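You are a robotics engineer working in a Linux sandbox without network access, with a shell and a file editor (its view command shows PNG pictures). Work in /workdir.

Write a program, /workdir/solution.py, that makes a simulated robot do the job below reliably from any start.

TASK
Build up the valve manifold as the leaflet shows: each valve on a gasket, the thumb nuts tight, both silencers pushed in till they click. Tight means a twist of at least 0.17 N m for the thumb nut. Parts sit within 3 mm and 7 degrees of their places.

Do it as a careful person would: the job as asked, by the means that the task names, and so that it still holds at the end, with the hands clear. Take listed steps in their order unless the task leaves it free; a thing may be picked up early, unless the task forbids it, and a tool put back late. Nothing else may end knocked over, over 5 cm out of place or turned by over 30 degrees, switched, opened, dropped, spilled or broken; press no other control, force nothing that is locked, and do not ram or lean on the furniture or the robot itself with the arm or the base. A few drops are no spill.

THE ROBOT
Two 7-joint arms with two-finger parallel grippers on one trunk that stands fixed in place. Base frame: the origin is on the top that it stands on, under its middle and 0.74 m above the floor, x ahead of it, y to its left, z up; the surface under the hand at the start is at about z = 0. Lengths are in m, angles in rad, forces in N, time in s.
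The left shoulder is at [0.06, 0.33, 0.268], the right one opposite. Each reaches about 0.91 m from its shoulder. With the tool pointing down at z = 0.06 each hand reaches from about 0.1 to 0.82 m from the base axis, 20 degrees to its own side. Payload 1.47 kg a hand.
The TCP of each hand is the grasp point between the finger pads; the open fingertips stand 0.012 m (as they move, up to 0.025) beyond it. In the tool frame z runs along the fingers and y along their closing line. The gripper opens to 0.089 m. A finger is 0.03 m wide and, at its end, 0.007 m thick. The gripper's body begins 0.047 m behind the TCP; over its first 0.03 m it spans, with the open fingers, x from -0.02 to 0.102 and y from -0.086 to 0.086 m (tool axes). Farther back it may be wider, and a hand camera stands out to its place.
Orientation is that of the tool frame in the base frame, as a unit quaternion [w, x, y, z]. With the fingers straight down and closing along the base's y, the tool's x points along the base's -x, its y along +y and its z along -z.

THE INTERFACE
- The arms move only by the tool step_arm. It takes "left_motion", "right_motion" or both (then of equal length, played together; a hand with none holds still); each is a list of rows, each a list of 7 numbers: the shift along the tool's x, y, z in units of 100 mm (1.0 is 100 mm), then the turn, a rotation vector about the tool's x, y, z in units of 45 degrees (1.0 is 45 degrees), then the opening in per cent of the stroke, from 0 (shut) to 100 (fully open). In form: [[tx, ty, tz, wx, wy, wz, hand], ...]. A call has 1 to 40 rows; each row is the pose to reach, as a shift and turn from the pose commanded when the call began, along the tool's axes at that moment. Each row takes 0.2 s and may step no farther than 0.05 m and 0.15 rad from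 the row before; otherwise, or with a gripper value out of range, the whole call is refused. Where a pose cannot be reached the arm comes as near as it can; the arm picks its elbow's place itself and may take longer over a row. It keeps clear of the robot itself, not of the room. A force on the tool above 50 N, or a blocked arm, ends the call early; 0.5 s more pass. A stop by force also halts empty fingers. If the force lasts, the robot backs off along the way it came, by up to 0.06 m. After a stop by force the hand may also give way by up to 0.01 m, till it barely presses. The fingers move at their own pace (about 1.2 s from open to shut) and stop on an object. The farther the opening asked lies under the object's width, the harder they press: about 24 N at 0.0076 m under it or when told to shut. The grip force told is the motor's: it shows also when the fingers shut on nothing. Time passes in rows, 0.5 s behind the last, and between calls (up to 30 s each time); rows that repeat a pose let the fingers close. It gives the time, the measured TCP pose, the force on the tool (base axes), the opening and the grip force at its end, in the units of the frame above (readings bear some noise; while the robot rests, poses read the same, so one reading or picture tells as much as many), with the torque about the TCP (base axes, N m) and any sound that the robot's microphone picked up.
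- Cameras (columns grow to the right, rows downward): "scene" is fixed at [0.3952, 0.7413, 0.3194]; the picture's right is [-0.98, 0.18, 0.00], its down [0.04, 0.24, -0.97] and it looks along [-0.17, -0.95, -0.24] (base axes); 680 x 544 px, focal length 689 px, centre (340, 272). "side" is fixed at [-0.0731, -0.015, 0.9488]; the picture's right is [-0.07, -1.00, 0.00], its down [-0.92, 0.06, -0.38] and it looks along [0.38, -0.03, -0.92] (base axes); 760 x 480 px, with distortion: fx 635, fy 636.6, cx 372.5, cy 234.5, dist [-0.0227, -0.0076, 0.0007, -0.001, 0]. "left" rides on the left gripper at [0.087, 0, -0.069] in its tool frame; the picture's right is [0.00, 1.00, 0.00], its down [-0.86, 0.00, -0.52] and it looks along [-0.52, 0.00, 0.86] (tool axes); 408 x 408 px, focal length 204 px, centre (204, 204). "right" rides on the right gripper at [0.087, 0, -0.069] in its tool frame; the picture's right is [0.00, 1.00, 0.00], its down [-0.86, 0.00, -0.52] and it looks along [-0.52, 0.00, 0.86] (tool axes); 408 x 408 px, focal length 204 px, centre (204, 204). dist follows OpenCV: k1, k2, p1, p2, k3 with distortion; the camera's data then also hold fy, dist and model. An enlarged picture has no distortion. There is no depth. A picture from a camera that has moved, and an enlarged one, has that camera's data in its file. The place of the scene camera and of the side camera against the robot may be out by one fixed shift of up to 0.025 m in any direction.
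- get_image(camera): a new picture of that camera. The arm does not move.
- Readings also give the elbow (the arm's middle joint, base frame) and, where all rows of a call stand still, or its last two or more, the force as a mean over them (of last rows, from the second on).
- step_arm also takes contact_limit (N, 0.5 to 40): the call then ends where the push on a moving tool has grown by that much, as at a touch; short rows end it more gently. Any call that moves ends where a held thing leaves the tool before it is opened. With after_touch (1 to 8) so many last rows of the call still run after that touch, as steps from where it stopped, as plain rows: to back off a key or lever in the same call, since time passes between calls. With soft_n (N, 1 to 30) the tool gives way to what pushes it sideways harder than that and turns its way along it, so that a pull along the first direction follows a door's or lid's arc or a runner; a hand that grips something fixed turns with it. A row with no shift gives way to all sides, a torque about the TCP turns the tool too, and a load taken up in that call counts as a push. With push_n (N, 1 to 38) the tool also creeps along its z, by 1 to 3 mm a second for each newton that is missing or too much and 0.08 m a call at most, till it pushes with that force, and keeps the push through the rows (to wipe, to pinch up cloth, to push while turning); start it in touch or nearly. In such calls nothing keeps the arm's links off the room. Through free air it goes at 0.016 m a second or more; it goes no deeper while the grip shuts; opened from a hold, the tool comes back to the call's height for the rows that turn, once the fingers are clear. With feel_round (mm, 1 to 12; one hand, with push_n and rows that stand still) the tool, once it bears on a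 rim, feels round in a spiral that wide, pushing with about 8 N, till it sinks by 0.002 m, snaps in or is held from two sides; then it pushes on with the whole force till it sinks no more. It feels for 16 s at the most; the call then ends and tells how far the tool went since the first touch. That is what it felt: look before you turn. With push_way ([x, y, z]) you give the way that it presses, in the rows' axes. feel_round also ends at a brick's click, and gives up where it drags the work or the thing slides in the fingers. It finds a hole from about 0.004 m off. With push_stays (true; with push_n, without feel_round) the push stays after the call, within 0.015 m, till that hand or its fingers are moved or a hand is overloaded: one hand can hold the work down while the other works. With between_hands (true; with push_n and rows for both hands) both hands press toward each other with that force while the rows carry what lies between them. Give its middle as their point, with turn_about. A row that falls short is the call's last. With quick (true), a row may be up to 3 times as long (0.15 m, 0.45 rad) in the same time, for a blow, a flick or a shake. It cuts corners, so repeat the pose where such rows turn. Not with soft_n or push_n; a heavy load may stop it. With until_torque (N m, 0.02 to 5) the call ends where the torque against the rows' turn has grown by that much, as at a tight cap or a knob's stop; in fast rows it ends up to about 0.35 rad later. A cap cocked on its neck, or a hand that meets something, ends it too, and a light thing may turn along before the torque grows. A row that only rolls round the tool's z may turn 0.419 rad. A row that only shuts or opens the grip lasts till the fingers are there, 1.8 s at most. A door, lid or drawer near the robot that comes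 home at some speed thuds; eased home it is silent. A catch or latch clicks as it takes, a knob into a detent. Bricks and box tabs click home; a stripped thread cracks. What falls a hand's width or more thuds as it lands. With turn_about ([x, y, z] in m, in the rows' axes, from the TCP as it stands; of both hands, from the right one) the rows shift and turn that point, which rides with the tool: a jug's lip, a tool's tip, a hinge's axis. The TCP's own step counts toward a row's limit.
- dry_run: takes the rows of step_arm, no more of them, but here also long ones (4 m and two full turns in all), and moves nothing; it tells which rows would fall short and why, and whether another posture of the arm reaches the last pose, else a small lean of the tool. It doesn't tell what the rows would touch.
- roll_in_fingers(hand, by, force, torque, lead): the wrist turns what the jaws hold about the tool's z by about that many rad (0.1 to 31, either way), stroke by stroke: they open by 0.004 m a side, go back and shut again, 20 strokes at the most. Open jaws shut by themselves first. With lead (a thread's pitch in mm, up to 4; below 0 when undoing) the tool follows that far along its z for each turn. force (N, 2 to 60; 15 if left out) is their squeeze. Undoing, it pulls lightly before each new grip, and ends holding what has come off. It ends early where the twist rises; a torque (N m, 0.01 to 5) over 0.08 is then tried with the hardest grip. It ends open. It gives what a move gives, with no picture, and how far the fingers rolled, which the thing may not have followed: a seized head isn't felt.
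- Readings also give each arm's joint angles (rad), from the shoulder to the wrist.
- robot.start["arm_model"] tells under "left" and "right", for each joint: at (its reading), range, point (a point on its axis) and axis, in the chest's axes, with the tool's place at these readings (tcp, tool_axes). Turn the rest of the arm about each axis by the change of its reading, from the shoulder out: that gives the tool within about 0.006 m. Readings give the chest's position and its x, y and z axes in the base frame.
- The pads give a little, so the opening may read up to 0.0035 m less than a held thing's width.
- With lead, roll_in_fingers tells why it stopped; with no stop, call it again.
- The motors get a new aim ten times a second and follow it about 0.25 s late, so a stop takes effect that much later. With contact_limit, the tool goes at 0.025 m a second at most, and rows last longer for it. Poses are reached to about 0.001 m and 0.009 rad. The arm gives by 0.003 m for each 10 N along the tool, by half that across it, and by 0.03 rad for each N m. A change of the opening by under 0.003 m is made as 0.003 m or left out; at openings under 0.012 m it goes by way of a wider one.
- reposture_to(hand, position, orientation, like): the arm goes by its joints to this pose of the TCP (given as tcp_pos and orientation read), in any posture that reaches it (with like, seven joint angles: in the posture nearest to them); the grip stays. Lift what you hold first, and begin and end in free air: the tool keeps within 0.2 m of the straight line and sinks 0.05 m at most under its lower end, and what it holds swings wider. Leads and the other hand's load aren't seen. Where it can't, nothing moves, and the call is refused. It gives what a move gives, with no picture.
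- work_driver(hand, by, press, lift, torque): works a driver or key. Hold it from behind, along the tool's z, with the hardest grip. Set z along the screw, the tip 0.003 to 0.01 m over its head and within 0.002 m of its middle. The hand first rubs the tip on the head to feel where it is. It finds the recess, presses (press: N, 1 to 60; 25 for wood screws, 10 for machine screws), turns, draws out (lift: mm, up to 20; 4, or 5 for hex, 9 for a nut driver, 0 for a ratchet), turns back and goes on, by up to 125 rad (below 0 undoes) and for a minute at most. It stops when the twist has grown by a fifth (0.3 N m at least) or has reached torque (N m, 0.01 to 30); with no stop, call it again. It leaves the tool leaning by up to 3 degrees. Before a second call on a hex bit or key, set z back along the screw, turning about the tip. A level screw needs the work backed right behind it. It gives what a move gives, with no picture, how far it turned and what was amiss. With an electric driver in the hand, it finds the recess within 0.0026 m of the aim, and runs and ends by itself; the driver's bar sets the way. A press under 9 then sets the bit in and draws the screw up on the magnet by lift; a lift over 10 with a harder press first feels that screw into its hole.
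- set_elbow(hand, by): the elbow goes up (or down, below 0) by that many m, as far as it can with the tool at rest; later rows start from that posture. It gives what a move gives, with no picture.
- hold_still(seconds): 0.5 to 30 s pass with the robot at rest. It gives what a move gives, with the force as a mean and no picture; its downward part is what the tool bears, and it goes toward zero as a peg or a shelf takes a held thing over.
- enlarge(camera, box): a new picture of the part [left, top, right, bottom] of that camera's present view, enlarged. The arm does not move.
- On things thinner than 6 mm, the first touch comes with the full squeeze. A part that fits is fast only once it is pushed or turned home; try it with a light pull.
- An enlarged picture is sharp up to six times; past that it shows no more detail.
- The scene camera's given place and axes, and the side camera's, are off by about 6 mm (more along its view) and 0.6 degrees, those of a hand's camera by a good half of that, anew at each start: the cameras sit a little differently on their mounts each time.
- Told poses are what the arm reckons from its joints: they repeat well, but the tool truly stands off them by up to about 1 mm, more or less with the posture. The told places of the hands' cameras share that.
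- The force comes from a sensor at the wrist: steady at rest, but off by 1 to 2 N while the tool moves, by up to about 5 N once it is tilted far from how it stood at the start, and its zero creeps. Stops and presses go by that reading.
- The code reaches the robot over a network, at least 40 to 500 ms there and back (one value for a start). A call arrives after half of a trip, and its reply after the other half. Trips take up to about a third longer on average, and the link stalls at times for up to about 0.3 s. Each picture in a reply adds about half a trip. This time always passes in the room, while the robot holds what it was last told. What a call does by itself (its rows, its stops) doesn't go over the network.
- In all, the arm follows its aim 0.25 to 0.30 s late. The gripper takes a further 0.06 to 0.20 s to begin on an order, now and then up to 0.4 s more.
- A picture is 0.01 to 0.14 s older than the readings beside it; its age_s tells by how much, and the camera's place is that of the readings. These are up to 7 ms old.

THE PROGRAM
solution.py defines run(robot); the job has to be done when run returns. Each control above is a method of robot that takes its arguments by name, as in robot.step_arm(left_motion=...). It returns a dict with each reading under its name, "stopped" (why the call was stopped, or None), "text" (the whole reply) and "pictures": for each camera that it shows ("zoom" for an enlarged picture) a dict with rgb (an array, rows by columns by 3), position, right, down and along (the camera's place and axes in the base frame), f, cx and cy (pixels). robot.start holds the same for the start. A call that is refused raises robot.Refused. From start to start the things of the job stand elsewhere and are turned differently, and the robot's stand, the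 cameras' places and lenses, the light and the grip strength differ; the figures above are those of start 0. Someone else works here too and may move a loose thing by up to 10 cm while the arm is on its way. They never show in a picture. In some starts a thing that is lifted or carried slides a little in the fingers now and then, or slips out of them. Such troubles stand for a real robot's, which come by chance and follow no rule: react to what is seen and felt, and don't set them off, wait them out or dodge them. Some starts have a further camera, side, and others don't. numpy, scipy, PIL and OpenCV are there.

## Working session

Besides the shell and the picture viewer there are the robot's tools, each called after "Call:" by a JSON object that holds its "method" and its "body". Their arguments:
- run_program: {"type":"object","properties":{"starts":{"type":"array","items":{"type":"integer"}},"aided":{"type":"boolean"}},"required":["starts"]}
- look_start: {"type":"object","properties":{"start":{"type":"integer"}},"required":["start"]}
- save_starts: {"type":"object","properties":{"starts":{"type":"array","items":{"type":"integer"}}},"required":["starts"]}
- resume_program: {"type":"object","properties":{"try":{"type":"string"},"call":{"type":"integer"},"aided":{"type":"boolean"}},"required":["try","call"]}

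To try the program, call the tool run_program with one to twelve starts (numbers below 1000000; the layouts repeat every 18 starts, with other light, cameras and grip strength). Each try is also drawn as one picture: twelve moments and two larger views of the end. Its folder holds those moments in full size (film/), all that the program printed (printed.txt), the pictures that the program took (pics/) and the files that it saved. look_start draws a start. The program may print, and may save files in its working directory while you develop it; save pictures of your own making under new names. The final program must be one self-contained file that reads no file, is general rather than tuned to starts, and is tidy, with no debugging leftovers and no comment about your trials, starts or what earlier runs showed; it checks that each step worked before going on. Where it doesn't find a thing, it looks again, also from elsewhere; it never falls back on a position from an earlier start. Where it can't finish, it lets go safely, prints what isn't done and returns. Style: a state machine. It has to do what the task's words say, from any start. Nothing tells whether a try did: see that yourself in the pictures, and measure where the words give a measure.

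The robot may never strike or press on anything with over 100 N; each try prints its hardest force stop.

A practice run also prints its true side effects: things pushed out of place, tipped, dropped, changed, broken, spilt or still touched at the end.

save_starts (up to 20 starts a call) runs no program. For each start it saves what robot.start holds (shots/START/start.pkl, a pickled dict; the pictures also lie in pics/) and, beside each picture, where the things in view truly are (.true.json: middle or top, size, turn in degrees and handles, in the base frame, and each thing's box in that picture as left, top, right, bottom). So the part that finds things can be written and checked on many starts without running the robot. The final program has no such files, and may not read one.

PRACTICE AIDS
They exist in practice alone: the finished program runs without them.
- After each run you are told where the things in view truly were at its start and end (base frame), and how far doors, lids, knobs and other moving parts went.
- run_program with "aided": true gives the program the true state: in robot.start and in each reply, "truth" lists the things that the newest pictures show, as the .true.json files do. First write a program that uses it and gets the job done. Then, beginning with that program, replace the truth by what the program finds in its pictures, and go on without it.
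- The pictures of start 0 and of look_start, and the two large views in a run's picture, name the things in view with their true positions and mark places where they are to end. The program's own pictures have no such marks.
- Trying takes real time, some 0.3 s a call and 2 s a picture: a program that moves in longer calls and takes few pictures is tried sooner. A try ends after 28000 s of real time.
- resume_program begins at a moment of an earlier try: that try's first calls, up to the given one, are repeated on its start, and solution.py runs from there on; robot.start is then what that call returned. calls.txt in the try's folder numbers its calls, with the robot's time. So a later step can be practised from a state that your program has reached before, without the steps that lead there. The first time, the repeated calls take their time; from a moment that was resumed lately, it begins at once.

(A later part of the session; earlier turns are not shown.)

```bash
cd /workdir && cat harness.py stub_drop.py dev.py summ.py ld.py ed.py viewfit.py
```

```text
# development harness: logs, keeps views, saves the job at each state so that a try can be resumed
import sys; sys.path.insert(0,'/workdir')
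import dev
from dev import *
import json, traceback, copy
OUT=open('o.txt','a'); LOG=[]; EL=[]
def P(*a): print(*a,file=OUT,flush=True)
dev.P=P
def things(r):
    T=r.get('truth')
    return [] if T is None else T['things'] if isinstance(T,dict) else T
class Wrap:
    def __init__(s,robot,n=0): s.r=robot; s.start=robot.start; s.Refused=robot.Refused; s.n=n; s.t=0; s.truth=[]
    def __getstate__(s): return {}
    def __getattr__(s,name):
        if name.startswith('__'): raise AttributeError(name)
        f=getattr(s.r,name)
        def call(**k):
            try: r=f(**k)
            except s.Refused as e: P('   REFUSED',name,e); raise
            s.n+=1; s.t=r.get('time_s',s.t)
            if r.get('pictures') : s.truth=things(r)
            opts={a:(np.round(b,2).tolist() if isinstance(b,list) else b) for a,b in k.items() if not a.endswith('motion')}
            if name=='dry_run':
                if 'fall short' in r['text']: P('     dry:',r['text'][20:150])
            elif name=='reposture_to':
                h=k['hand']; dq=np.abs(np.array(r[h+'_joint angles'])-k['like']).max()
                EL.append((s.n,h,r[h+'_tcp_pos'],r[h+'_elbow'],r[h+'_joint angles'],CUR.get('state')))
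                if dq>0.4 or r['stopped']: P(f'   #{s.n} REPOSTURE',np.array(k['like']),r[h+'_joint angles'],r[h+'_tcp_pos'],r['stopped'])
            elif name=='step_arm':
                h='left' if 'left_motion' in k else 'right'
                extra=[f'{a}={b}' for a,b in r.items() if not a.startswith(('left_','right_','chest')) and 'joints allow' not in a and not a.startswith('stopped in') and a not in('time_s','pictures','truth','text','stopped')]
                EL.append((s.n,h,r[h+'_tcp_pos'],r[h+'_elbow'],r[h+'_joint angles'],CUR.get('state')))
                if opts or r['stopped'] or extra:
                    P(f'   #{s.n} {s.t:.0f}s',opts,len(k[h+'_motion']),'|',r['stopped'] and r['stopped'].split(';')[0].replace('stopped in ','').replace('the force on the tool changed by as much as was asked','TOUCH').replace('the torque grew by the amount asked','TORQUE').replace(f' ({h} hand)',''),'|',np.round(np.array(r[h+'_tcp_pos'])*1e3,1),'F',r[h+'_wrist_force'],'T',r[h+'_ft_torque'],'w',r[h+'_grip_width'],r[h+'_grasp_force'],'q7',r[h+'_joint angles'][6],*extra)
            return r
        return call
CUR={}
def logged(name):
    f=getattr(dev,name)
    def g(*a,**k):
        fit=f(*a,**k); who=sys._getframe(1).f_code.co_name
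        if who in('follow_load','check','inspect','study','follow_manifold'):
            kind,guess=(a[1],a[2][0]) if name=='best_fit' else (a[0].kind,a[0].pose) if name=='locate' else (MANIFOLD,a[1])
            moved=vec(inv(guess)@fit.pose)
            if name!='relocate_manifold' or fit.share<0.55 or np.abs(moved).max()>0.8:
                P(f'   fit {who} v{len(LOG)-1} share {fit.share:.2f} moved',moved,'at',vec(fit.pose)[:3],'up',fit.pose[2,:3])
            LOG[-1].setdefault('fits',[]).append((kind.edges.__name__,fit.pose,fit.share,guess,who))
        return fit
    setattr(dev,name,g)
for _n in('best_fit','locate','relocate_manifold'): logged(_n)
_survey=dev.survey
def survey_logged(view,kinds,floor,strewn=False):
    t0=time.time(); parts=_survey(view,kinds,floor,strewn); room=floor.__self__
    P(f'   stock v{len(LOG)-1} strewn={strewn} {time.time()-t0:.1f}s',*[f"{p.kind.name[:3]}{'' if room.may_be_loose(p,0.009) else '-X'}{(p.middle*1e3).round().astype(int).tolist()}{p.sureness:.2f}".replace(' ','') for p in parts],*room.trays)
    return parts
dev.survey=survey_logged
_study=Job.study
def study_logged(self,part):
    ok=_study(self,part); P('   study ->',ok); return ok
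Job.study=study_logged
_look=Hand.look
def look_logged(self,*a):
    v=_look(self,*a); LOG.append(dict(tag=CUR.get('state'),view=pack(v),hand=self.name,n=self.robot.n,truth=self.robot.truth))
    if len(a)==2 and a[1]<0.061:
        near=[(t['name'],t['centre'],t.get('yaw'),t.get('tilt')) for t in self.robot.truth if np.linalg.norm(np.array(t['centre'])-a[0])<0.03 and 'manifold' not in t['name'] and 'tray' not in t['name']]
        if near: P('   truth',*near)
    return v
Hand.look=look_logged
dev.print=lambda *a:(P('PRINT',*a),print(*a))
def slim(job):
    return job
def patch_states(w):
    for st in State:
        name=st.name.lower()
        if not hasattr(Job,name): continue
        def make(f,st):
            def g(self):
                CUR['state']=st.name
                extra=self.steps[0].title if self.steps else ''
                P(f'{st.name} #{w.n} {w.t:.0f}s cpu {time.process_time():.0f} {extra}')
                if st.name in('NEXT_STEP','FIND','SCREW_DOWN','TIGHTEN','CARRY','PICK','CHECK','SET_ASIDE','LOWER','RECOVER','PRESS_HOME'): save(self,st,w.n)
                out=f(self)
                if st.name=='CALIBRATE':
                    for h in self.hands: P('  ',h.name,vec(h.correction),vec(h.manifold))
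                if st.name=='PICK':
                    g=self.grasp; P('   grasp',g.frame[:3,3]*1e3,g.grip.point,'depth',round(g.depth*1e3,1),'yaw',round(tool_yaw(g.tool)/DEG),'roll',round(np.arcsin(g.tool[2,1])/DEG),'tilt',round(g.tilt/DEG),'gap',g.gap,'width',self.hand.width,self.hand.reading('grasp_force'),'held',vec(self.hand.load.pose))
                if st.name in('CARRY','SET_ASIDE'): P('   yaw',round(tool_yaw(self.hand.aim)/DEG),'tilt',round(tool_tilt(self.hand.aim)/DEG),self.hand.joints)
                return out
            return g
        setattr(Job,name,make(getattr(Job,name),st))
class Pk(pickle.Pickler):
    def persistent_id(s,o):
        if isinstance(o,Kind): return KINDS.index(o)
        if isinstance(o,View) and s.drop or isinstance(o,Wrap): return -1
class Un(pickle.Unpickler):
    def persistent_load(s,i): return KINDS[i] if i>=0 else None
def save(job,st,n):
    os.makedirs('states',exist_ok=True)
    with open(f'states/{n}.pkl','wb') as f:
        p=Pk(f); p.drop=True; p.dump((job,st.name))
def main(robot,resume=None,tweak=None):
    t0=time.time()
    if resume:
        job,st=Un(open(f'/workdir/runs/{resume[0]}/states/{resume[1]}.pkl','rb')).load(); st=State[st]
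        w=Wrap(robot,resume[1])
        for h in job.hands: h.robot=w
    else:
        w=Wrap(robot); job=Job(w); st=State.GET_READY
    if tweak: st=tweak(job,w) or st
    patch_states(w)
    try: job.run(st)
    except BaseException: P(traceback.format_exc()); raise
    finally:
        P('END',w.t,time.time()-t0); pickle.dump(LOG,open('log.pkl','wb')); pickle.dump(EL,open('elbow.pkl','wb'))
exec(open('/workdir/harness.py').read())
def run(robot):
    rng=np.random.default_rng(int(abs(robot.start['right_tcp_pos'][1])*1e4+abs(robot.start['left_tcp_pos'][1])*1e5))
    carry=Job.carry; seen=set()
    def dropping(job):
        if job.step.title not in seen:
            seen.add(job.step.title)
            if rng.random()<0.33:
                h=job.hand; a=h.lifted(h.aim); h.go(a,settle=0)
                seat=(h.manifold@job.step.seat)[:3,3]; way=(seat-a[:3,3])*(1,1,0)*rng.uniform(0.0,1.0)
                n=int(np.linalg.norm(way)/0.035)+1; rows=[]
                for k in range(n+1):
                    if k>=n-1: h.opening=min(h.width+0.02,STROKE)
                    rows.append(h.row(shift(*(way*min(k+1,n)/n))@a))
                h.call('step_arm',**{h.name+'_motion':rows}); h.resync(); h.opening=0
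                raise Trouble('TEST DROP')
        return carry(job)
    Job.carry=dropping
    main(robot)
import glob, pickle, time, sys, os
sys.path.insert(0,'/workdir')
_src=''.join(open(f).read() for f in sorted(glob.glob('/workdir/src/*.py')))
open('/tmp/_sol_%d.py'%os.getpid(),'w').write(_src)
exec(compile(_src,'/tmp/_sol_%d.py'%os.getpid(),'exec'))
np.set_printoptions(precision=2,suppress=True,linewidth=170)
def vec(T):
    v=as_vector(T); return np.r_[v[:3]*1e3,v[3:]/DEG]
def overlay(view,samples,T,k=2,im=None,col=(0,255,255)):
    if im is None: im=cv2.resize(view.rgb.clip(0,255).astype(np.uint8),None,fx=k,fy=k,interpolation=cv2.INTER_CUBIC)
    if callable(samples): samples=samples(place(inv(T),view.eye))
    P=place(T,samples[:,:3]); s=view.sees(P)
    for u,ok in zip(view.project(P)*k-0.5,s):
        if abs(u).max()<1e4: cv2.circle(im,(int(round(u[0]*16)),int(round(u[1]*16))),16,col if ok else (255,0,255),-1,cv2.LINE_AA,4)
    return im
def pack(v): 
    d=dict(v.__dict__); d['rgb']=d['rgb'].astype(np.uint8); return d
def unpack(d):
    v=View.__new__(View); v.__dict__.update(d); v.rgb=v.rgb.astype(np.float32); return v
import sys,re,pickle,numpy as np,glob
for d in sys.argv[1:]:
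    o=open(d+'/o.txt').read().splitlines()
    E=pickle.load(open(d+'/elbow.pkl','rb'))
    ey=min(e[3][1] for e in E[3:] if e[1]=='right')
    grips=[float(l.split('width')[1].split()[1]) for l in o if l.startswith('   grasp')]
    print('==',d,o[-1],'elbow',round(ey,2),'grip',np.median(grips) if grips else None,'picks',len(grips),'aside',sum(l.startswith('SET_ASIDE') for l in o),'press',sum(l.startswith('PRESS_HOME') for l in o))
    for i,l in enumerate(o):
        if l.startswith(('PRINT','Traceback')) or 'REPOSTURE' in l or 'REFUSED' in l or 'dry:' in l or 'leant' in l: print('  ',i+1,l[:170])
import io,contextlib,os
os.makedirs('/tmp/h',exist_ok=True); _c=os.getcwd(); os.chdir('/tmp/h')
exec(open('/workdir/harness.py').read()); os.chdir(_c)
def load(run,n): return Un(open(f'/workdir/runs/{run}/states/{n}.pkl','rb')).load()[0]
def edit(path,*pairs):
    s=open(path).read()
    for a,b in pairs:
        assert s.count(a)==1,(s.count(a),a)
        s=s.replace(a,b)
    open(path,'w').write(s)
from dev import *
from PIL import Image
def tile(run,idx,size=500):
    L=pickle.load(open(f'runs/{run}/log.pkl','rb')); out=[]
    for i in idx:
        e=L[i]; v=unpack(e['view']); k=size/v.rgb.shape[1]; im=None
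        fits=e.get('fits',[])
        im=cv2.resize(v.rgb.clip(0,255).astype(np.uint8),None,fx=k,fy=k,interpolation=cv2.INTER_CUBIC)
        if fits:
            name,T,share,guess,*_=max(fits,key=lambda f:f[2])
            im=overlay(v,globals()[name],T,k,im)
        cv2.putText(im,f"{i} {e['tag']}",(4,16),0,0.5,(255,255,0),1)
        out.append(im[:size,:size])
    return out
if __name__=='__main__':
    ims=[]
    for a in sys.argv[1:]:
        run,idx=a.split(':'); ims+=tile(run,[int(i) for i in idx.split(',')])
    n=min(3,len(ims)); ims+=[np.zeros_like(ims[0])]*(-len(ims)%n)
    Image.fromarray(np.vstack([np.hstack(ims[i:i+n]) for i in range(0,len(ims),n)])).save('v/fit.png')
```

```bash
cd /workdir && python summ.py runs/029_start* | cut -c1-200
```

```text
== runs/029_start40 END 1565.8 1203.7213661670685 elbow -0.52 grip 27.85 picks 16 aside 1 press 2
   56 PRINT CARRY: TEST DROP
   59    #193 REPOSTURE [ 0.97  0.01  0.    2.23  0.    0.9  -1.91] [0.475, 0.007, 0.499, 2.232, -0.005, 0.899, -1.906] [0.3124, -0.0405, 0.1629] None
   173 PRINT CARRY: TEST DROP
   264 PRINT CARRY: TEST DROP
   353 PRINT CARRY: TEST DROP
   366 PRINT PICK: the fingers didn't close on the silencer
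   394    REFUSED reposture_to it found no way there; nothing moved
   416 PRINT The manifold is built.
== runs/029_start41 END 1015.3 653.6874966621399 elbow -0.43 grip 27.9 picks 16 aside 9 press 0
   36 PRINT CARRY: TEST DROP
   100 PRINT CARRY: TEST DROP
   139 PRINT CARRY: TEST DROP
   156 PRINT SET_ASIDE: the left arm reaches none of the poses that would do
   172 PRINT SET_ASIDE: the left arm reaches none of the poses that would do
   188 PRINT SET_ASIDE: the left arm reaches none of the poses that would do
   204 PRINT SET_ASIDE: the left arm reaches none of the poses that would do
   220 PRINT SET_ASIDE: the left arm reaches none of the poses that would do
   236 PRINT SET_ASIDE: the left arm reaches none of the poses that would do
   252 PRINT SET_ASIDE: the left arm reaches none of the poses that would do
   268 PRINT SET_ASIDE: the left arm reaches none of the poses that would do
   284 PRINT SET_ASIDE: the left arm reaches none of the poses that would do
   287 PRINT Not done: yellow valve on station 2; green valve on station 3; thumb nut on station 1; thumb nut on station 2; thumb nut on station 3; silencer in the left exhaust;
== runs/029_start43 END 3656.2 2626.3944149017334 elbow -0.5 grip 28.0 picks 11 aside 0 press 0
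   131 PRINT CARRY: TEST DROP
   178 PRINT CARRY: TEST DROP
   232 PRINT CARRY: TEST DROP
   311 PRINT PICK: the fingers met something on their way down to the thumb nut
   323 PRINT PICK: the fingers met something on their way down to the thumb nut
   335 PRINT PICK: the fingers met something on their way down to the thumb nut
   347 PRINT PICK: the fingers met something on their way down to the thumb nut
   359 PRINT PICK: the fingers met something on their way down to the thumb nut
   371 PRINT PICK: the fingers met something on their way down to the thumb nut
   383 PRINT PICK: the fingers met something on their way down to the thumb nut
   529 PRINT FIND: no thumb nut is to be seen
   651 PRINT FIND: no thumb nut is to be seen
   781 PRINT FIND: no thumb nut is to be seen
   783 PRINT Not done: thumb nut on station 3; silencer in the left exhaust; silencer in the right exhaust
== runs/029_start45 END 1423.4 1147.0231280326843 elbow -0.48 grip 23.9 picks 17 aside 4 press 2
   193 PRINT CARRY: TEST DROP
   316 PRINT CARRY: TEST DROP
   413 PRINT The manifold is built.
== runs/029_start46 END 1522.6 1175.866670846939 elbow -0.41 grip 27.9 picks 17 aside 2 press 2
   16 PRINT CARRY: TEST DROP
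   29 PRINT PICK: the fingers didn't close on the gasket
   83 PRINT CARRY: TEST DROP
   128 PRINT CARRY: TEST DROP
   142 PRINT PICK: the fingers met something on their way down to the blue valve
   231 PRINT CARRY: TEST DROP
   383    REFUSED reposture_to it found no way there; nothing moved
   384    REFUSED reposture_to it found no way there; nothing moved
   443 PRINT The manifold is built.
== runs/029_start47 END 1755.4 1297.3989894390106 elbow -0.42 grip 27.9 picks 21 aside 5 press 2
   71 PRINT CARRY: TEST DROP
   225 PRINT CARRY: TEST DROP
   332 PRINT CARRY: TEST DROP
   420    REFUSED reposture_to it found no way there; nothing moved
   848 PRINT CARRY: TEST DROP
   953 PRINT CARRY: TEST DROP
   1028 PRINT The manifold is built.
== runs/029_start48 END 1714.9 1270.890465259552 elbow -0.42 grip 23.9 picks 18 aside 4 press 2
   148 PRINT CARRY: TEST DROP
   162 PRINT PICK: the fingers met something on their way down to the green valve
   193    REFUSED reposture_to it found no way there; nothing moved
   234 PRINT CARRY: TEST DROP
   445 PRINT The manifold is built.
== runs/029_start50 END 1213.8 844.7963190078735 elbow -0.51 grip 28.0 picks 9 aside 0 press 0
   152 PRINT CARRY: TEST DROP
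   210 PRINT CARRY: TEST DROP
   224 PRINT PICK: the fingers met something on their way down to the thumb nut
   236 PRINT PICK: the fingers met something on their way down to the thumb nut
   248 PRINT PICK: the fingers met something on their way down to the thumb nut
   260 PRINT PICK: the fingers met something on their way down to the thumb nut
   272 PRINT PICK: the fingers met something on their way down to the thumb nut
   284 PRINT PICK: the fingers met something on their way down to the thumb nut
   296 PRINT PICK: the fingers met something on their way down to the thumb nut
   308 PRINT PICK: the fingers met something on their way down to the thumb nut
   320 PRINT PICK: the fingers met something on their way down to the thumb nut
   322 PRINT Not done: thumb nut on station 2; thumb nut on station 3; silencer in the left exhaust; silencer in the right exhaust
```

```bash
cd /workdir && sed -n 205,262p runs/029_start50/o.txt | cut -c1-260; echo ......; sed -n 228,240p runs/029_start43/o.txt | cut -c1-260; echo ...; sed -n 290,340p runs/029_start43/o.txt | cut -c1-260
```

```text
   #493 761s {'contact_limit': 5} 21 | None | [ 286.7 -357.7   38.7] F [0.1, 0.3, -0.1] T [-0.04, 0.02, 0.0] w 0.0335 0.0 q7 0.072
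   #495 764s {'contact_limit': 12} 6 | None | [ 286.6 -358.4   69.1] F [0.1, 0.9, -0.5] T [-0.13, 0.02, 0.03] w 0.0244 27.6 q7 0.065
   grasp [ 282.32 -357.18   18.44] (0, 0, 11.5) depth 6.5 yaw 166 roll 0 tilt -12 gap 0.005 width 0.0244 27.6 held [   2.26    0.     31.98   -0.   -168.17   -0.  ]
CARRY #495 764s cpu 53 thumb nut on station 2
   #497 768s {} 5 | None | [ 293.7 -236.6  132. ] F [0.4, 0.5, -0.2] T [-0.08, 0.05, 0.03] w 0.044 0.0 q7 0.354 heard=thud
PRINT CARRY: TEST DROP
RECOVER #497 768s cpu 53 thumb nut on station 2
CHECK #500 772s cpu 53 thumb nut on station 2
   truth ('solenoid valve', [0.315, -0.09, 0.05], -90.0, 0)
   fit check v77 share 0.31 moved [ 0.04 -0.01 13.03 -0.11  0.04  0.  ] at [302.72 -90.01  78.65] up [-0. -0.  1.]
FIND #506 779s cpu 54 thumb nut on station 2
   stock v78 strewn=False 3.0s sil[322,-302,12]0.99 thu[274,-304,16]0.94 sil[264,-156,65]0.82 sil[310,-232,36]0.81 thu[280,-217,18]0.78 sil[262,-119,13]0.77 grey yellow
   stock v78 strewn=True 4.5s thu[274,-307,13]0.97 thu[309,-236,16]0.87 thu[260,-145,13]0.79 thu[327,-145,77]0.72 thu[260,-117,17]0.71 thu[315,-295,17]0.71 grey yellow
   truth ('thumb nut', [0.309, -0.237, 0.011], 157.0, 44)
   truth ('thumb nut', [0.309, -0.237, 0.011], 157.0, 44)
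   fit study v80 share 0.87 moved [ 1.58 -0.73 -1.62 -3.31  0.6  -0.  ] at [ 304.38 -240.4     6.1 ] up [-0.66 -0.09  0.74]
   study -> True
PICK #521 807s cpu 63 thumb nut on station 2
   #528 824s {'contact_limit': 5} 21 | row 18: TOUCH | [ 309.3 -237.1   49. ] F [0.4, 0.2, 0.5] T [-0.07, 0.06, 0.0] w 0.0308 0.1 q7 -0.188
PRINT PICK: the fingers met something on their way down to the thumb nut
RECOVER #528 824s cpu 63 thumb nut on station 2
CHECK #535 832s cpu 63 thumb nut on station 2
   truth ('solenoid valve', [0.315, -0.09, 0.05], -90.0, 0)
   fit check v82 share 0.29 moved [ 0.05  0.11 12.96 -0.2   0.1   0.  ] at [302.72 -89.89  78.58] up [-0. -0.  1.]
FIND #541 838s cpu 64 thumb nut on station 2
   truth ('thumb nut', [0.309, -0.237, 0.011], 157.0, 44)
   truth ('thumb nut', [0.309, -0.237, 0.011], 157.0, 44)
   fit study v84 share 0.91 moved [ 0.1   0.06 -0.11  0.25  0.23 -0.  ] at [ 304.36 -240.36    5.95] up [-0.67 -0.09  0.74]
   study -> True
PICK #551 853s cpu 67 thumb nut on station 2
   #558 871s {'contact_limit': 5} 20 | row 13: TOUCH | [ 307.2 -238.5   54.3] F [0.4, 0.3, 0.3] T [-0.07, 0.04, -0.01] w 0.0288 0.0 q7 -0.829
PRINT PICK: the fingers met something on their way down to the thumb nut
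RECOVER #558 871s cpu 67 thumb nut on station 2
CHECK #565 878s cpu 67 thumb nut on station 2
   truth ('solenoid valve', [0.315, -0.09, 0.05], -90.0, 0)
   fit check v86 share 0.28 moved [ 0.03  0.05 13.21 -0.2   0.14 -0.  ] at [302.7  -89.95  78.83] up [-0. -0.  1.]
FIND #571 884s cpu 68 thumb nut on station 2
   truth ('thumb nut', [0.309, -0.237, 0.011], 157.0, 44)
   truth ('thumb nut', [0.309, -0.237, 0.011], 157.0, 44)
   fit study v88 share 0.88 moved [-0.05 -0.22  0.18  0.02  0.03 -0.  ] at [ 304.54 -240.5     6.14] up [-0.67 -0.09  0.74]
   study -> True
PICK #581 900s cpu 71 thumb nut on station 2
   #588 915s {'contact_limit': 5} 20 | row 17: TOUCH | [ 309.  -237.1   49.1] F [-0.1, 0.1, 0.3] T [-0.09, 0.02, 0.02] w 0.0312 0.1 q7 2.95
PRINT PICK: the fingers met something on their way down to the thumb nut
RECOVER #588 915s cpu 72 thumb nut on station 2
CHECK #595 926s cpu 72 thumb nut on station 2
   truth ('solenoid valve', [0.315, -0.09, 0.05], -90.0, 0)
   fit check v90 share 0.28 moved [ 0.02 -0.17 12.95  0.3   0.11  0.  ] at [302.7  -90.18  78.58] up [-0.  0.  1.]
FIND #601 932s cpu 73 thumb nut on station 2
   truth ('thumb nut', [0.309, -0.237, 0.011], 157.0, 44)
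   truth ('thumb nut', [0.309, -0.237, 0.011], 157.0, 44)
   fit study v92 share 0.87 moved [ 0.16  0.25 -0.22  0.18 -0.06 -0.  ] at [ 304.4  -240.32    5.84] up [-0.66 -0.09  0.74]
   study -> True
PICK #611 948s cpu 76 thumb nut on station 2
   #618 966s {'contact_limit': 5} 20 | row 17: TOUCH | [ 309.2 -237.1   49. ] F [-0.3, -0.6, 0.7] T [0.0, -0.02, 0.01] w 0.0308 0.1 q7 -0.192
PRINT PICK: the fingers met something on their way down to the thumb nut
RECOVER #618 966s cpu 76 thumb nut on station 2
CHECK #625 974s cpu 76 thumb nut on station 2
......
   #534 804s {'contact_limit': 5} 21 | None | [ 259.1 -257.4   38. ] F [0.1, 0.6, -0.5] T [-0.09, 0.03, 0.05] w 0.0336 0.0 q7 -0.045
   #536 808s {'contact_limit': 12} 6 | None | [ 259.  -257.9   68. ] F [0.3, 0.4, -1.1] T [-0.05, 0.06, 0.04] w 0.024 27.7 q7 -0.049
   grasp [ 255.1  -259.13   16.97] (0, 0, 11.5) depth 6.5 yaw -157 roll 0 tilt -12 gap 0.005 width 0.024 27.7 held [   2.43   -0.     32.84   -0.   -168.44    0.  ]
CARRY #536 808s cpu 62 thumb nut on station 2
PRINT CARRY: TEST DROP
RECOVER #538 811s cpu 62 thumb nut on station 2
CHECK #541 815s cpu 62 thumb nut on station 2
   truth ('solenoid valve', [0.314, -0.04, 0.05], -91.0, 0)
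   fit check v82 share 0.25 moved [-0.12 -0.08  6.82  0.05 -0.3  -0.  ] at [302.08 -40.27  71.88] up [ 0. -0.  1.]
FIND #547 822s cpu 63 thumb nut on station 2
   stock v83 strewn=False 3.2s sil[260,-38,35]0.83 sil[281,-68,63]0.79 sil[259,-71,14]0.76 thu[259,9,16]0.75 thu[323,-42,74]0.73 thu-X[301,6,90]0.68 thu[333,-85,77]0.67 grey yellow
   stock v83 strewn=True 5.2s thu[259,9,18]0.83 thu[324,-40,80]0.81 thu-X[301,6,90]0.75 thu[324,-86,80]0.68 thu[278,-71,45]0.67 thu[259,-43,16]0.67 grey yellow
   fit study v85 share 0.53 moved [ 22.8    0.19  -2.24  -3.1  -30.09  -0.64] at [317.7  -39.67  54.6 ] up [-0.71 -0.03  0.7 ]
...
   stock v102 strewn=True 4.1s thu[314,-296,17]0.76 thu-X[325,-162,18]0.65 thu[311,-171,16]0.62 thu[309,-267,19]0.61 thu[296,-172,17]0.61 grey yellow
   truth ('silencer', [0.328, -0.3, 0.013], 66.0, 90)
   truth ('silencer', [0.328, -0.3, 0.013], 66.0, 90)
   fit study v104 share 0.46 moved [  12.41   -0.95   16.5  -145.31   -6.1    91.99] at [ 318.61 -291.36    4.34] up [-0.4   0.02  0.92]
   study -> False
   truth ('silencer', [0.307, -0.259, 0.013], 15.0, 90)
   truth ('silencer', [0.307, -0.259, 0.013], 15.0, 90)
   fit study v106 share 0.41 moved [ 7.74 -8.15  0.18  1.24 13.13 -0.29] at [ 314.26 -257.23    9.62] up [-1.   -0.   -0.03]
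   study -> False
   fit study v108 share 0.36 moved [15.39 -5.71  0.39 15.38 -7.78 -7.43] at [ 317.55 -174.47   -1.35] up [-0.9  -0.01  0.43]
   study -> False
   fit study v110 share 0.36 moved [-9.51 11.    6.13 14.48 22.18 -1.08] at [ 286.51 -181.95   24.05] up [-1. -0. -0.]
   study -> False
   stock v111 strewn=False 4.2s sil[259,-85,13]0.84 sil[289,-64,64]0.78 sil[259,-20,13]0.72 thu-X[299,-45,94]0.68 thu[258,6,17]0.66 grey yellow
   stock v111 strewn=True 6.5s thu[286,-66,47]0.81 thu[259,-91,17]0.79 thu[262,-66,18]0.76 thu-X[301,-46,91]0.75 thu[302,-245,19]0.66 grey yellow
   truth ('thumb nut', [0.287, -0.068, 0.045], 3.0, 90)
   truth ('thumb nut', [0.287, -0.068, 0.045], 3.0, 90)
   fit study v113 share 0.66 moved [ 0.09  0.05 -0.14 -1.38 -1.71 -0.  ] at [285.93 -76.6   46.05] up [-1.   -0.    0.09]
   study -> True
PICK #766 1211s cpu 128 thumb nut on station 3
   #773 1227s {'contact_limit': 5} 20 | row 10: TOUCH | [286.  -68.5  98.4] F [1.8, -1.4, -1.0] T [0.23, 0.24, 0.16] w 0.034 0.0 q7 -2.009
PRINT PICK: the fingers met something on their way down to the thumb nut
RECOVER #773 1227s cpu 128 thumb nut on station 3
CHECK #776 1230s cpu 128 thumb nut on station 3
   truth ('solenoid valve', [0.314, -0.09, 0.05], -90.0, 0)
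   fit check v115 share 0.28 moved [ 0.02 -0.05 12.58  0.    0.02  0.  ] at [302.22 -90.22  77.76] up [-0. -0.  1.]
FIND #782 1236s cpu 129 thumb nut on station 3
   truth ('thumb nut', [0.287, -0.068, 0.045], 3.0, 90)
   truth ('thumb nut', [0.287, -0.068, 0.045], 3.0, 90)
   fit study v117 share 0.57 moved [-0.01 -0.23 -0.13 -0.72  0.09  0.  ] at [286.16 -76.72  46.05] up [-1.   -0.    0.09]
   study -> True
PICK #792 1250s cpu 133 thumb nut on station 3
   #799 1265s {'contact_limit': 5} 20 | row 10: TOUCH | [286.  -68.6  98.3] F [2.1, -1.9, -0.6] T [0.23, 0.22, 0.13] w 0.0344 0.0 q7 -2.014
PRINT PICK: the fingers met something on their way down to the thumb nut
RECOVER #799 1265s cpu 134 thumb nut on station 3
CHECK #806 1272s cpu 134 thumb nut on station 3
   truth ('solenoid valve', [0.314, -0.09, 0.05], -90.0, 0)
   fit check v119 share 0.26 moved [ 0.04  0.02 12.    0.03 -0.09  0.  ] at [302.24 -90.15  77.18] up [ 0. -0.  1.]
FIND #812 1278s cpu 135 thumb nut on station 3
   truth ('thumb nut', [0.287, -0.068, 0.045], 3.0, 90)
   truth ('thumb nut', [0.287, -0.068, 0.045], 3.0, 90)
   fit study v121 share 0.57 moved [-0.37 -0.08  0.14 -0.15  0.88 -0.  ] at [286.24 -76.6   46.43] up [-1.   -0.    0.07]
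   study -> True
PICK #822 1292s cpu 139 thumb nut on station 3
   #829 1308s {'contact_limit': 5} 20 | row 11: TOUCH | [286.6 -69.   97.9] F [2.8, -1.5, -1.2] T [0.19, 0.24, 0.15] w 0.034 0.3 q7 -2.03
PRINT PICK: the fingers met something on their way down to the thumb nut
RECOVER #829 1308s cpu 140 thumb nut on station 3
CHECK #836 1315s cpu 140 thumb nut on station 3
   truth ('solenoid valve', [0.314, -0.09, 0.05], -90.0, 0)
   fit check v123 share 0.22 moved [-0.03 -0.05  7.71  0.17  0.03  0.  ] at [302.17 -90.23  72.89] up [-0.  0.  1.]
FIND #842 1321s cpu 141 thumb nut on station 3
```

```bash
cd /workdir && python viewfit.py 029_start50:78,79,80 029_start43:111,112,113 && sed -n 262,322p runs/029_start50/o.txt | grep -E "TOUCH|study v" | cut -c1-200
```

```text
   fit study v96 share 0.91 moved [-0.2  -0.13  0.1  -0.28  0.02 -0.  ] at [ 304.39 -240.45    6.07] up [-0.67 -0.09  0.74]
   #648 1014s {'contact_limit': 5} 21 | row 14: TOUCH | [ 307.6 -238.4   54.4] F [0.6, 0.4, 0.5] T [-0.06, 0.05, -0.01] w 0.0284 0.0 q7 -0.85
   fit study v100 share 0.87 moved [ 0.07  0.02  0.13  0.    0.07 -0.  ] at [ 304.5  -240.36    6.11] up [-0.67 -0.09  0.74]
   #678 1058s {'contact_limit': 5} 20 | row 17: TOUCH | [ 309.9 -237.    49. ] F [0.2, -0.2, 0.4] T [-0.04, 0.05, 0.0] w 0.0312 0.1 q7 2.943
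   fit study v104 share 0.89 moved [-0.09 -0.09 -0.03 -0.15 -0.    0.  ] at [ 304.46 -240.48    6.15] up [-0.67 -0.09  0.74]
   #708 1110s {'contact_limit': 5} 20 | row 17: TOUCH | [ 309.4 -237.    49.1] F [-0.4, -0.3, 0.3] T [-0.04, -0.02, 0.02] w 0.0312 0.0 q7 -0.185
   fit study v108 share 0.89 moved [-0.04  0.01  0.12  0.37 -0.    0.  ] at [ 304.5  -240.44    6.27] up [-0.67 -0.09  0.74]
   #738 1157s {'contact_limit': 5} 20 | row 13: TOUCH | [ 308.1 -238.4   54.5] F [-0.2, -0.4, 1.4] T [-0.02, 0.06, 0.01] w 0.0288 0.0 q7 -0.824
   fit study v112 share 0.93 moved [ 0.03  0.12 -0.35 -0.16 -0.02 -0.  ] at [ 304.27 -240.46    5.99] up [-0.67 -0.09  0.74]
   #768 1202s {'contact_limit': 5} 21 | row 18: TOUCH | [ 309.2 -237.1   49.2] F [0.4, 0.2, 0.1] T [-0.04, 0.04, 0.0] w 0.0312 0.0 q7 2.95
```

View /workdir/v/fit.png

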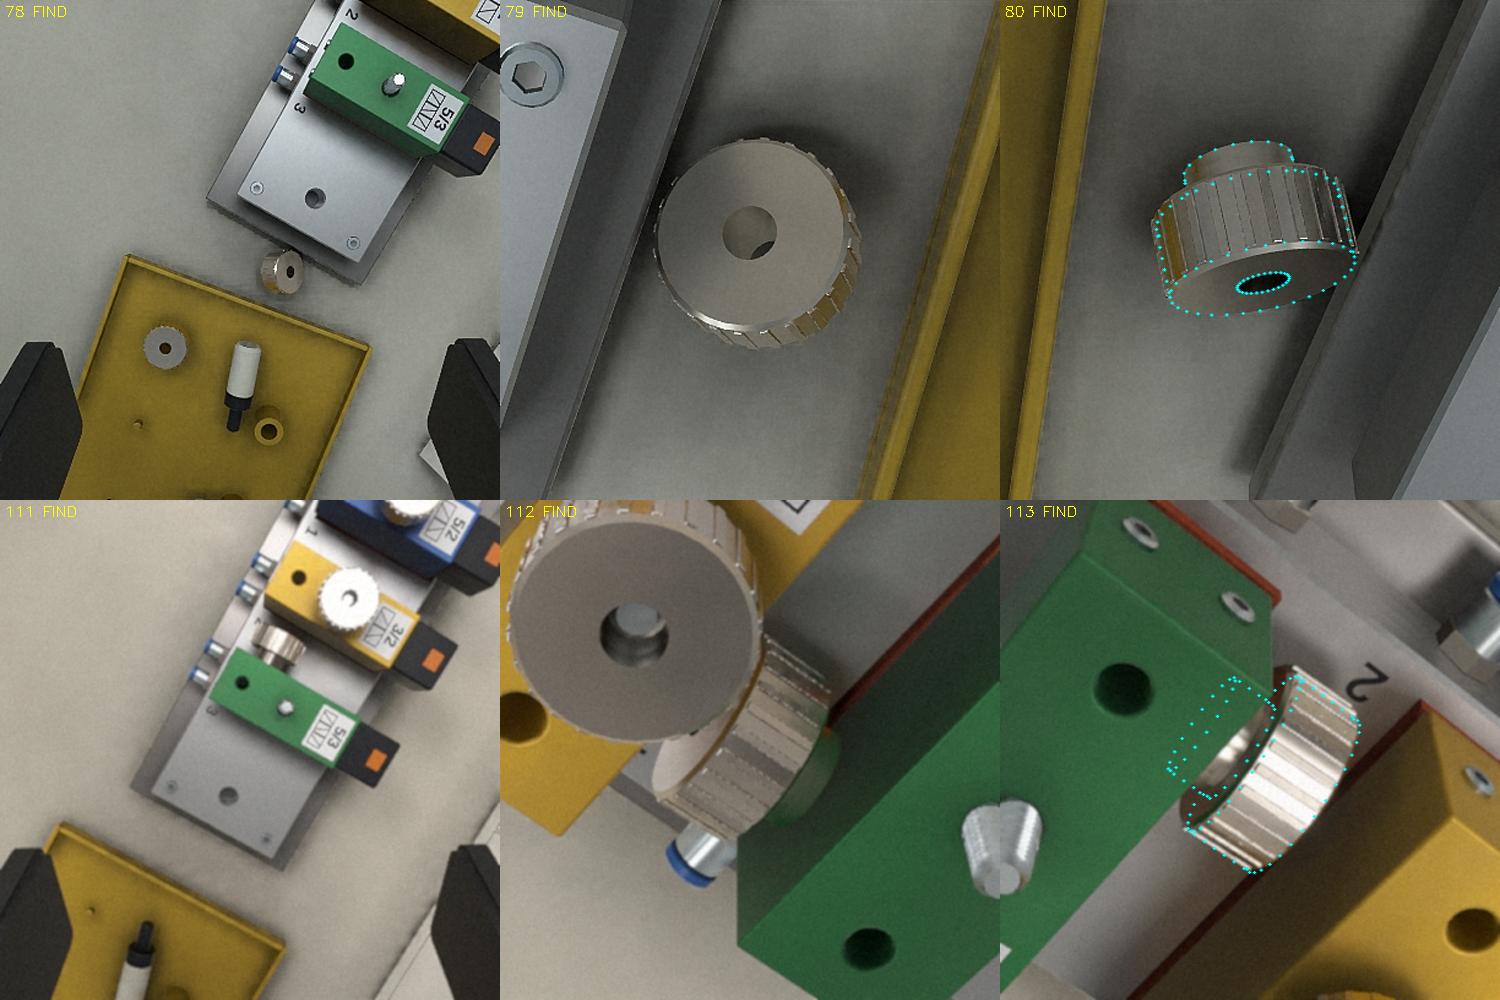

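```bash
cd /workdir && sed -n 138,175p runs/029_start41/o.txt | cut -c1-260; echo; sed -n 345,385p runs/029_start40/o.txt | cut -c1-240
```

```text
CARRY #340 460s cpu 34 yellow valve on station 2
PRINT CARRY: TEST DROP
RECOVER #342 464s cpu 34 yellow valve on station 2
CHECK #345 468s cpu 34 yellow valve on station 2
   truth ('valve gasket', [0.303, 0.01, 0.035], 90.0, 180)
   fit check v58 share 0.19 moved [   0.05   -0.05   28.89 -179.97    0.74    0.06] at [303.63  10.23  65.98] up [-0.  0. -1.]
FIND #351 475s cpu 35 yellow valve on station 2
   stock v59 strewn=False 2.3s gas-X[305,10,34]0.85 gre[346,269,17]0.78 grey
   stock v59 strewn=True 8.7s yel[328,196,22]0.97 grey
   truth ('solenoid valve', [0.338, 0.193, 0.023], 80.0, 160)
   truth ('solenoid valve', [0.338, 0.193, 0.023], 80.0, 160)
   fit study v61 share 0.93 moved [-0.02  1.05 -0.94 -0.03  0.48  0.2 ] at [328.42 199.66  36.41] up [ 0.    0.35 -0.94]
   study -> True
PICK #366 502s cpu 47 yellow valve on station 2
   #373 521s {'contact_limit': 5} 21 | row 21: TOUCH | [329.  198.8  36. ] F [0.1, -1.0, 0.1] T [0.07, -0.01, 0.01] w 0.0364 0.1 q7 -0.586
   #375 524s {'contact_limit': 12} 6 | None | [328.7 199.5  65.9] F [0.1, -0.4, -2.2] T [0.02, 0.03, 0.0] w 0.026 27.7 q7 -0.456
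   grasp [327.33 193.45  19.55] (0, 0, 18) depth 10.0 yaw 170 roll 21 tilt 0 gap 0.005 width 0.026 27.7 held [-0.61 -0.   -0.52 -0.    0.12  0.  ]
SET_ASIDE #375 524s cpu 47 yellow valve on station 2
PRINT SET_ASIDE: the left arm reaches none of the poses that would do
RECOVER #375 524s cpu 47 yellow valve on station 2
   #381 532s {'contact_limit': 5} 10 | row 9: TOUCH | [328.3 198.   36.4] F [0.0, 0.0, -0.7] T [0.03, 0.02, 0.02] w 0.026 27.8 q7 -0.583
CHECK #387 538s cpu 47 yellow valve on station 2
   truth ('valve gasket', [0.303, 0.01, 0.035], 90.0, 180)
   fit check v63 share 0.19 moved [  0.01  -0.04  28.07 180.    -0.42  -0.05] at [303.59  10.25  65.16] up [-0.  0. -1.]
FIND #393 544s cpu 48 yellow valve on station 2
   truth ('solenoid valve', [0.337, 0.192, 0.023], 80.0, 158)
   truth ('solenoid valve', [0.337, 0.192, 0.023], 80.0, 158)
   fit study v65 share 0.91 moved [ 0.12 -0.84  0.1  -1.42 -0.22 -0.13] at [327.99 199.01  36.49] up [-0.    0.37 -0.93]
   study -> True
PICK #403 558s cpu 52 yellow valve on station 2
   #410 580s {'contact_limit': 5} 20 | row 20: TOUCH | [328.3 198.3  36.3] F [0.3, -0.5, -0.2] T [-0.01, 0.0, 0.0] w 0.0356 0.1 q7 2.51
   #412 583s {'contact_limit': 12} 6 | None | [327.9 199.   66.5] F [0.1, 0.0, -1.8] T [-0.02, 0.04, 0.0] w 0.026 28.0 q7 2.641
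   grasp [326.79 192.41  19.79] (0, 0, 18) depth 10.0 yaw -10 roll -22 tilt 0 gap 0.005 width 0.026 28.0 held [  0.32   0.    -0.39   0.06  -0.   180.  ]
SET_ASIDE #412 583s cpu 52 yellow valve on station 2
PRINT SET_ASIDE: the left arm reaches none of the poses that would do
RECOVER #412 583s cpu 52 yellow valve on station 2
   #418 590s {'contact_limit': 5} 10 | row 9: TOUCH | [326.9 197.8  36.5] F [-0.3, 0.4, -0.5] T [0.0, -0.03, 0.03] w 0.026 27.2 q7 2.51
CHECK #424 600s cpu 52 yellow valve on station 2

   stock v112 strewn=False 3.2s sil[339,-333,35]0.93 sil-X[319,-159,12]0.64 sil[321,-175,13]0.62 sil[344,-153,13]0.61 grey yellow
   truth ('silencer', [0.338, -0.332, 0.033], 90.0, 0)
   fit inspect v113 share 0.91 moved [-0.37  0.83  3.26  0.01 -0.32  0.  ] at [ 338.58 -331.73    8.45] up [0. 0. 1.]
PICK #827 1321s cpu 94 silencer in the right exhaust
   #834 1334s {'contact_limit': 5} 20 | None | [ 338.8 -332.    60.6] F [0.0, -0.2, 0.7] T [0.04, -0.01, 0.01] w 0.0256 0.1 q7 0.01
   #836 1338s {'contact_limit': 12} 6 | None | [ 338.7 -331.6   90.7] F [0.2, 0.1, 0.1] T [0.0, 0.0, -0.01] w 0.0158 27.7 q7 0.005
   grasp [ 338.52 -331.79   42.45] (0, 0, 34) depth 6.5 yaw 179 roll 0 tilt 0 gap 0.005 width 0.0158 27.7 held [  -0.02   -0.     51.95   -0.   -179.9     0.  ]
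CARRY #836 1338s cpu 95 silencer in the right exhaust
PRINT CARRY: TEST DROP
RECOVER #838 1341s cpu 95 silencer in the right exhaust
CHECK #841 1345s cpu 95 silencer in the right exhaust
   fit check v115 share 0.00 moved [-0.01 -0.   -0.01  0.03 -0.03  0.  ] at [ 303.25 -144.09   19.37] up [0. 0. 1.]
FIND #847 1353s cpu 96 silencer in the right exhaust
   stock v116 strewn=False 4.7s sil[282,-198,12]0.86 thu-X[303,-96,89]0.72 thu[320,-95,76]0.68 thu[256,-89,17]0.66 sil-X[322,-102,43]0.61 grey yellow
   stock v116 strewn=True 8.2s sil[283,-199,8]0.92 sil[263,-101,30]0.84 sil[321,-94,82]0.82 grey yellow
   truth ('silencer', [0.287, -0.2, 0.008], -99.0, 90)
   truth ('silencer', [0.287, -0.2, 0.008], -99.0, 90)
   fit study v118 share 0.91 moved [ 0.82  0.13  0.17  0.32 -2.19 -0.  ] at [ 311.94 -203.88    9.34] up [-1.    0.   -0.02]
   study -> True
PICK #862 1384s cpu 109 silencer in the right exhaust
   #869 1402s {'contact_limit': 5} 20 | None | [ 300.  -201.7   33.2] F [-0.4, -0.5, 0.4] T [0.09, -0.03, 0.03] w 0.0252 0.5 q7 1.077
PRINT PICK: the fingers didn't close on the silencer
RECOVER #870 1408s cpu 111 silencer in the right exhaust
CHECK #877 1417s cpu 111 silencer in the right exhaust
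   fit check v120 share 0.00 moved [-0.01  0.02 -0.78 -0.04 -0.04  0.  ] at [ 303.25 -144.08   18.61] up [ 0. -0.  1.]
FIND #883 1423s cpu 112 silencer in the right exhaust
   truth ('silencer', [0.287, -0.197, 0.008], -98.0, 90)
   truth ('silencer', [0.287, -0.197, 0.008], -98.0, 90)
   fit study v122 share 0.95 moved [ 0.24 -3.53  0.07 -1.77 -0.18 -0.11] at [ 312.46 -200.38    9.1 ] up [-1.   -0.   -0.02]
   study -> True
PICK #893 1438s cpu 114 silencer in the right exhaust
   #900 1454s {'contact_limit': 5} 21 | None | [ 286.5 -198.8   31.9] F [0.0, -0.2, 0.4] T [0.05, -0.05, 0.0] w 0.0608 0.0 q7 2.754
   #902 1458s {'contact_limit': 12} 6 | None | [ 286.9 -198.2   61.7] F [-0.2, -0.3, 0.0] T [0.04, -0.05, -0.01] w 0.0508 27.0 q7 2.704
   grasp [ 287.2  -196.93    8.65] (0, 0, 25.5) depth 3.5 yaw 82 roll -1 tilt 24 gap 0.005 width 0.0508 27.0 held [-10.87 -25.5   22.26 -79.    51.3   51.3 ]
SET_ASIDE #902 1458s cpu 116 silencer in the right exhaust
   #907 1468s {'contact_limit': 5} 10 | row 10: TOUCH | [ 299.5 -323.1   38.4] F [-0.6, -0.1, 1.0] T [0.01, -0.08, -0.04] w 0.0508 27.7 q7 2.922
   yaw 30 tilt 24 [ 0.12 -0.19  0.04  2.7  -0.17  1.02  2.89]
FIND #909 1471s cpu 119 silencer in the right exhaust
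   truth ('silencer', [0.301, -0.322, 0.013], -150.0, 90)
   truth ('silencer', [0.301, -0.322, 0.013], -150.0, 90)
   fit study v124 share 0.97 moved [   0.81    0.97    0.5     1.47   -0.08 -179.92] at [ 313.74 -343.82   14.44] up [-1.   -0.   -0.02]
```

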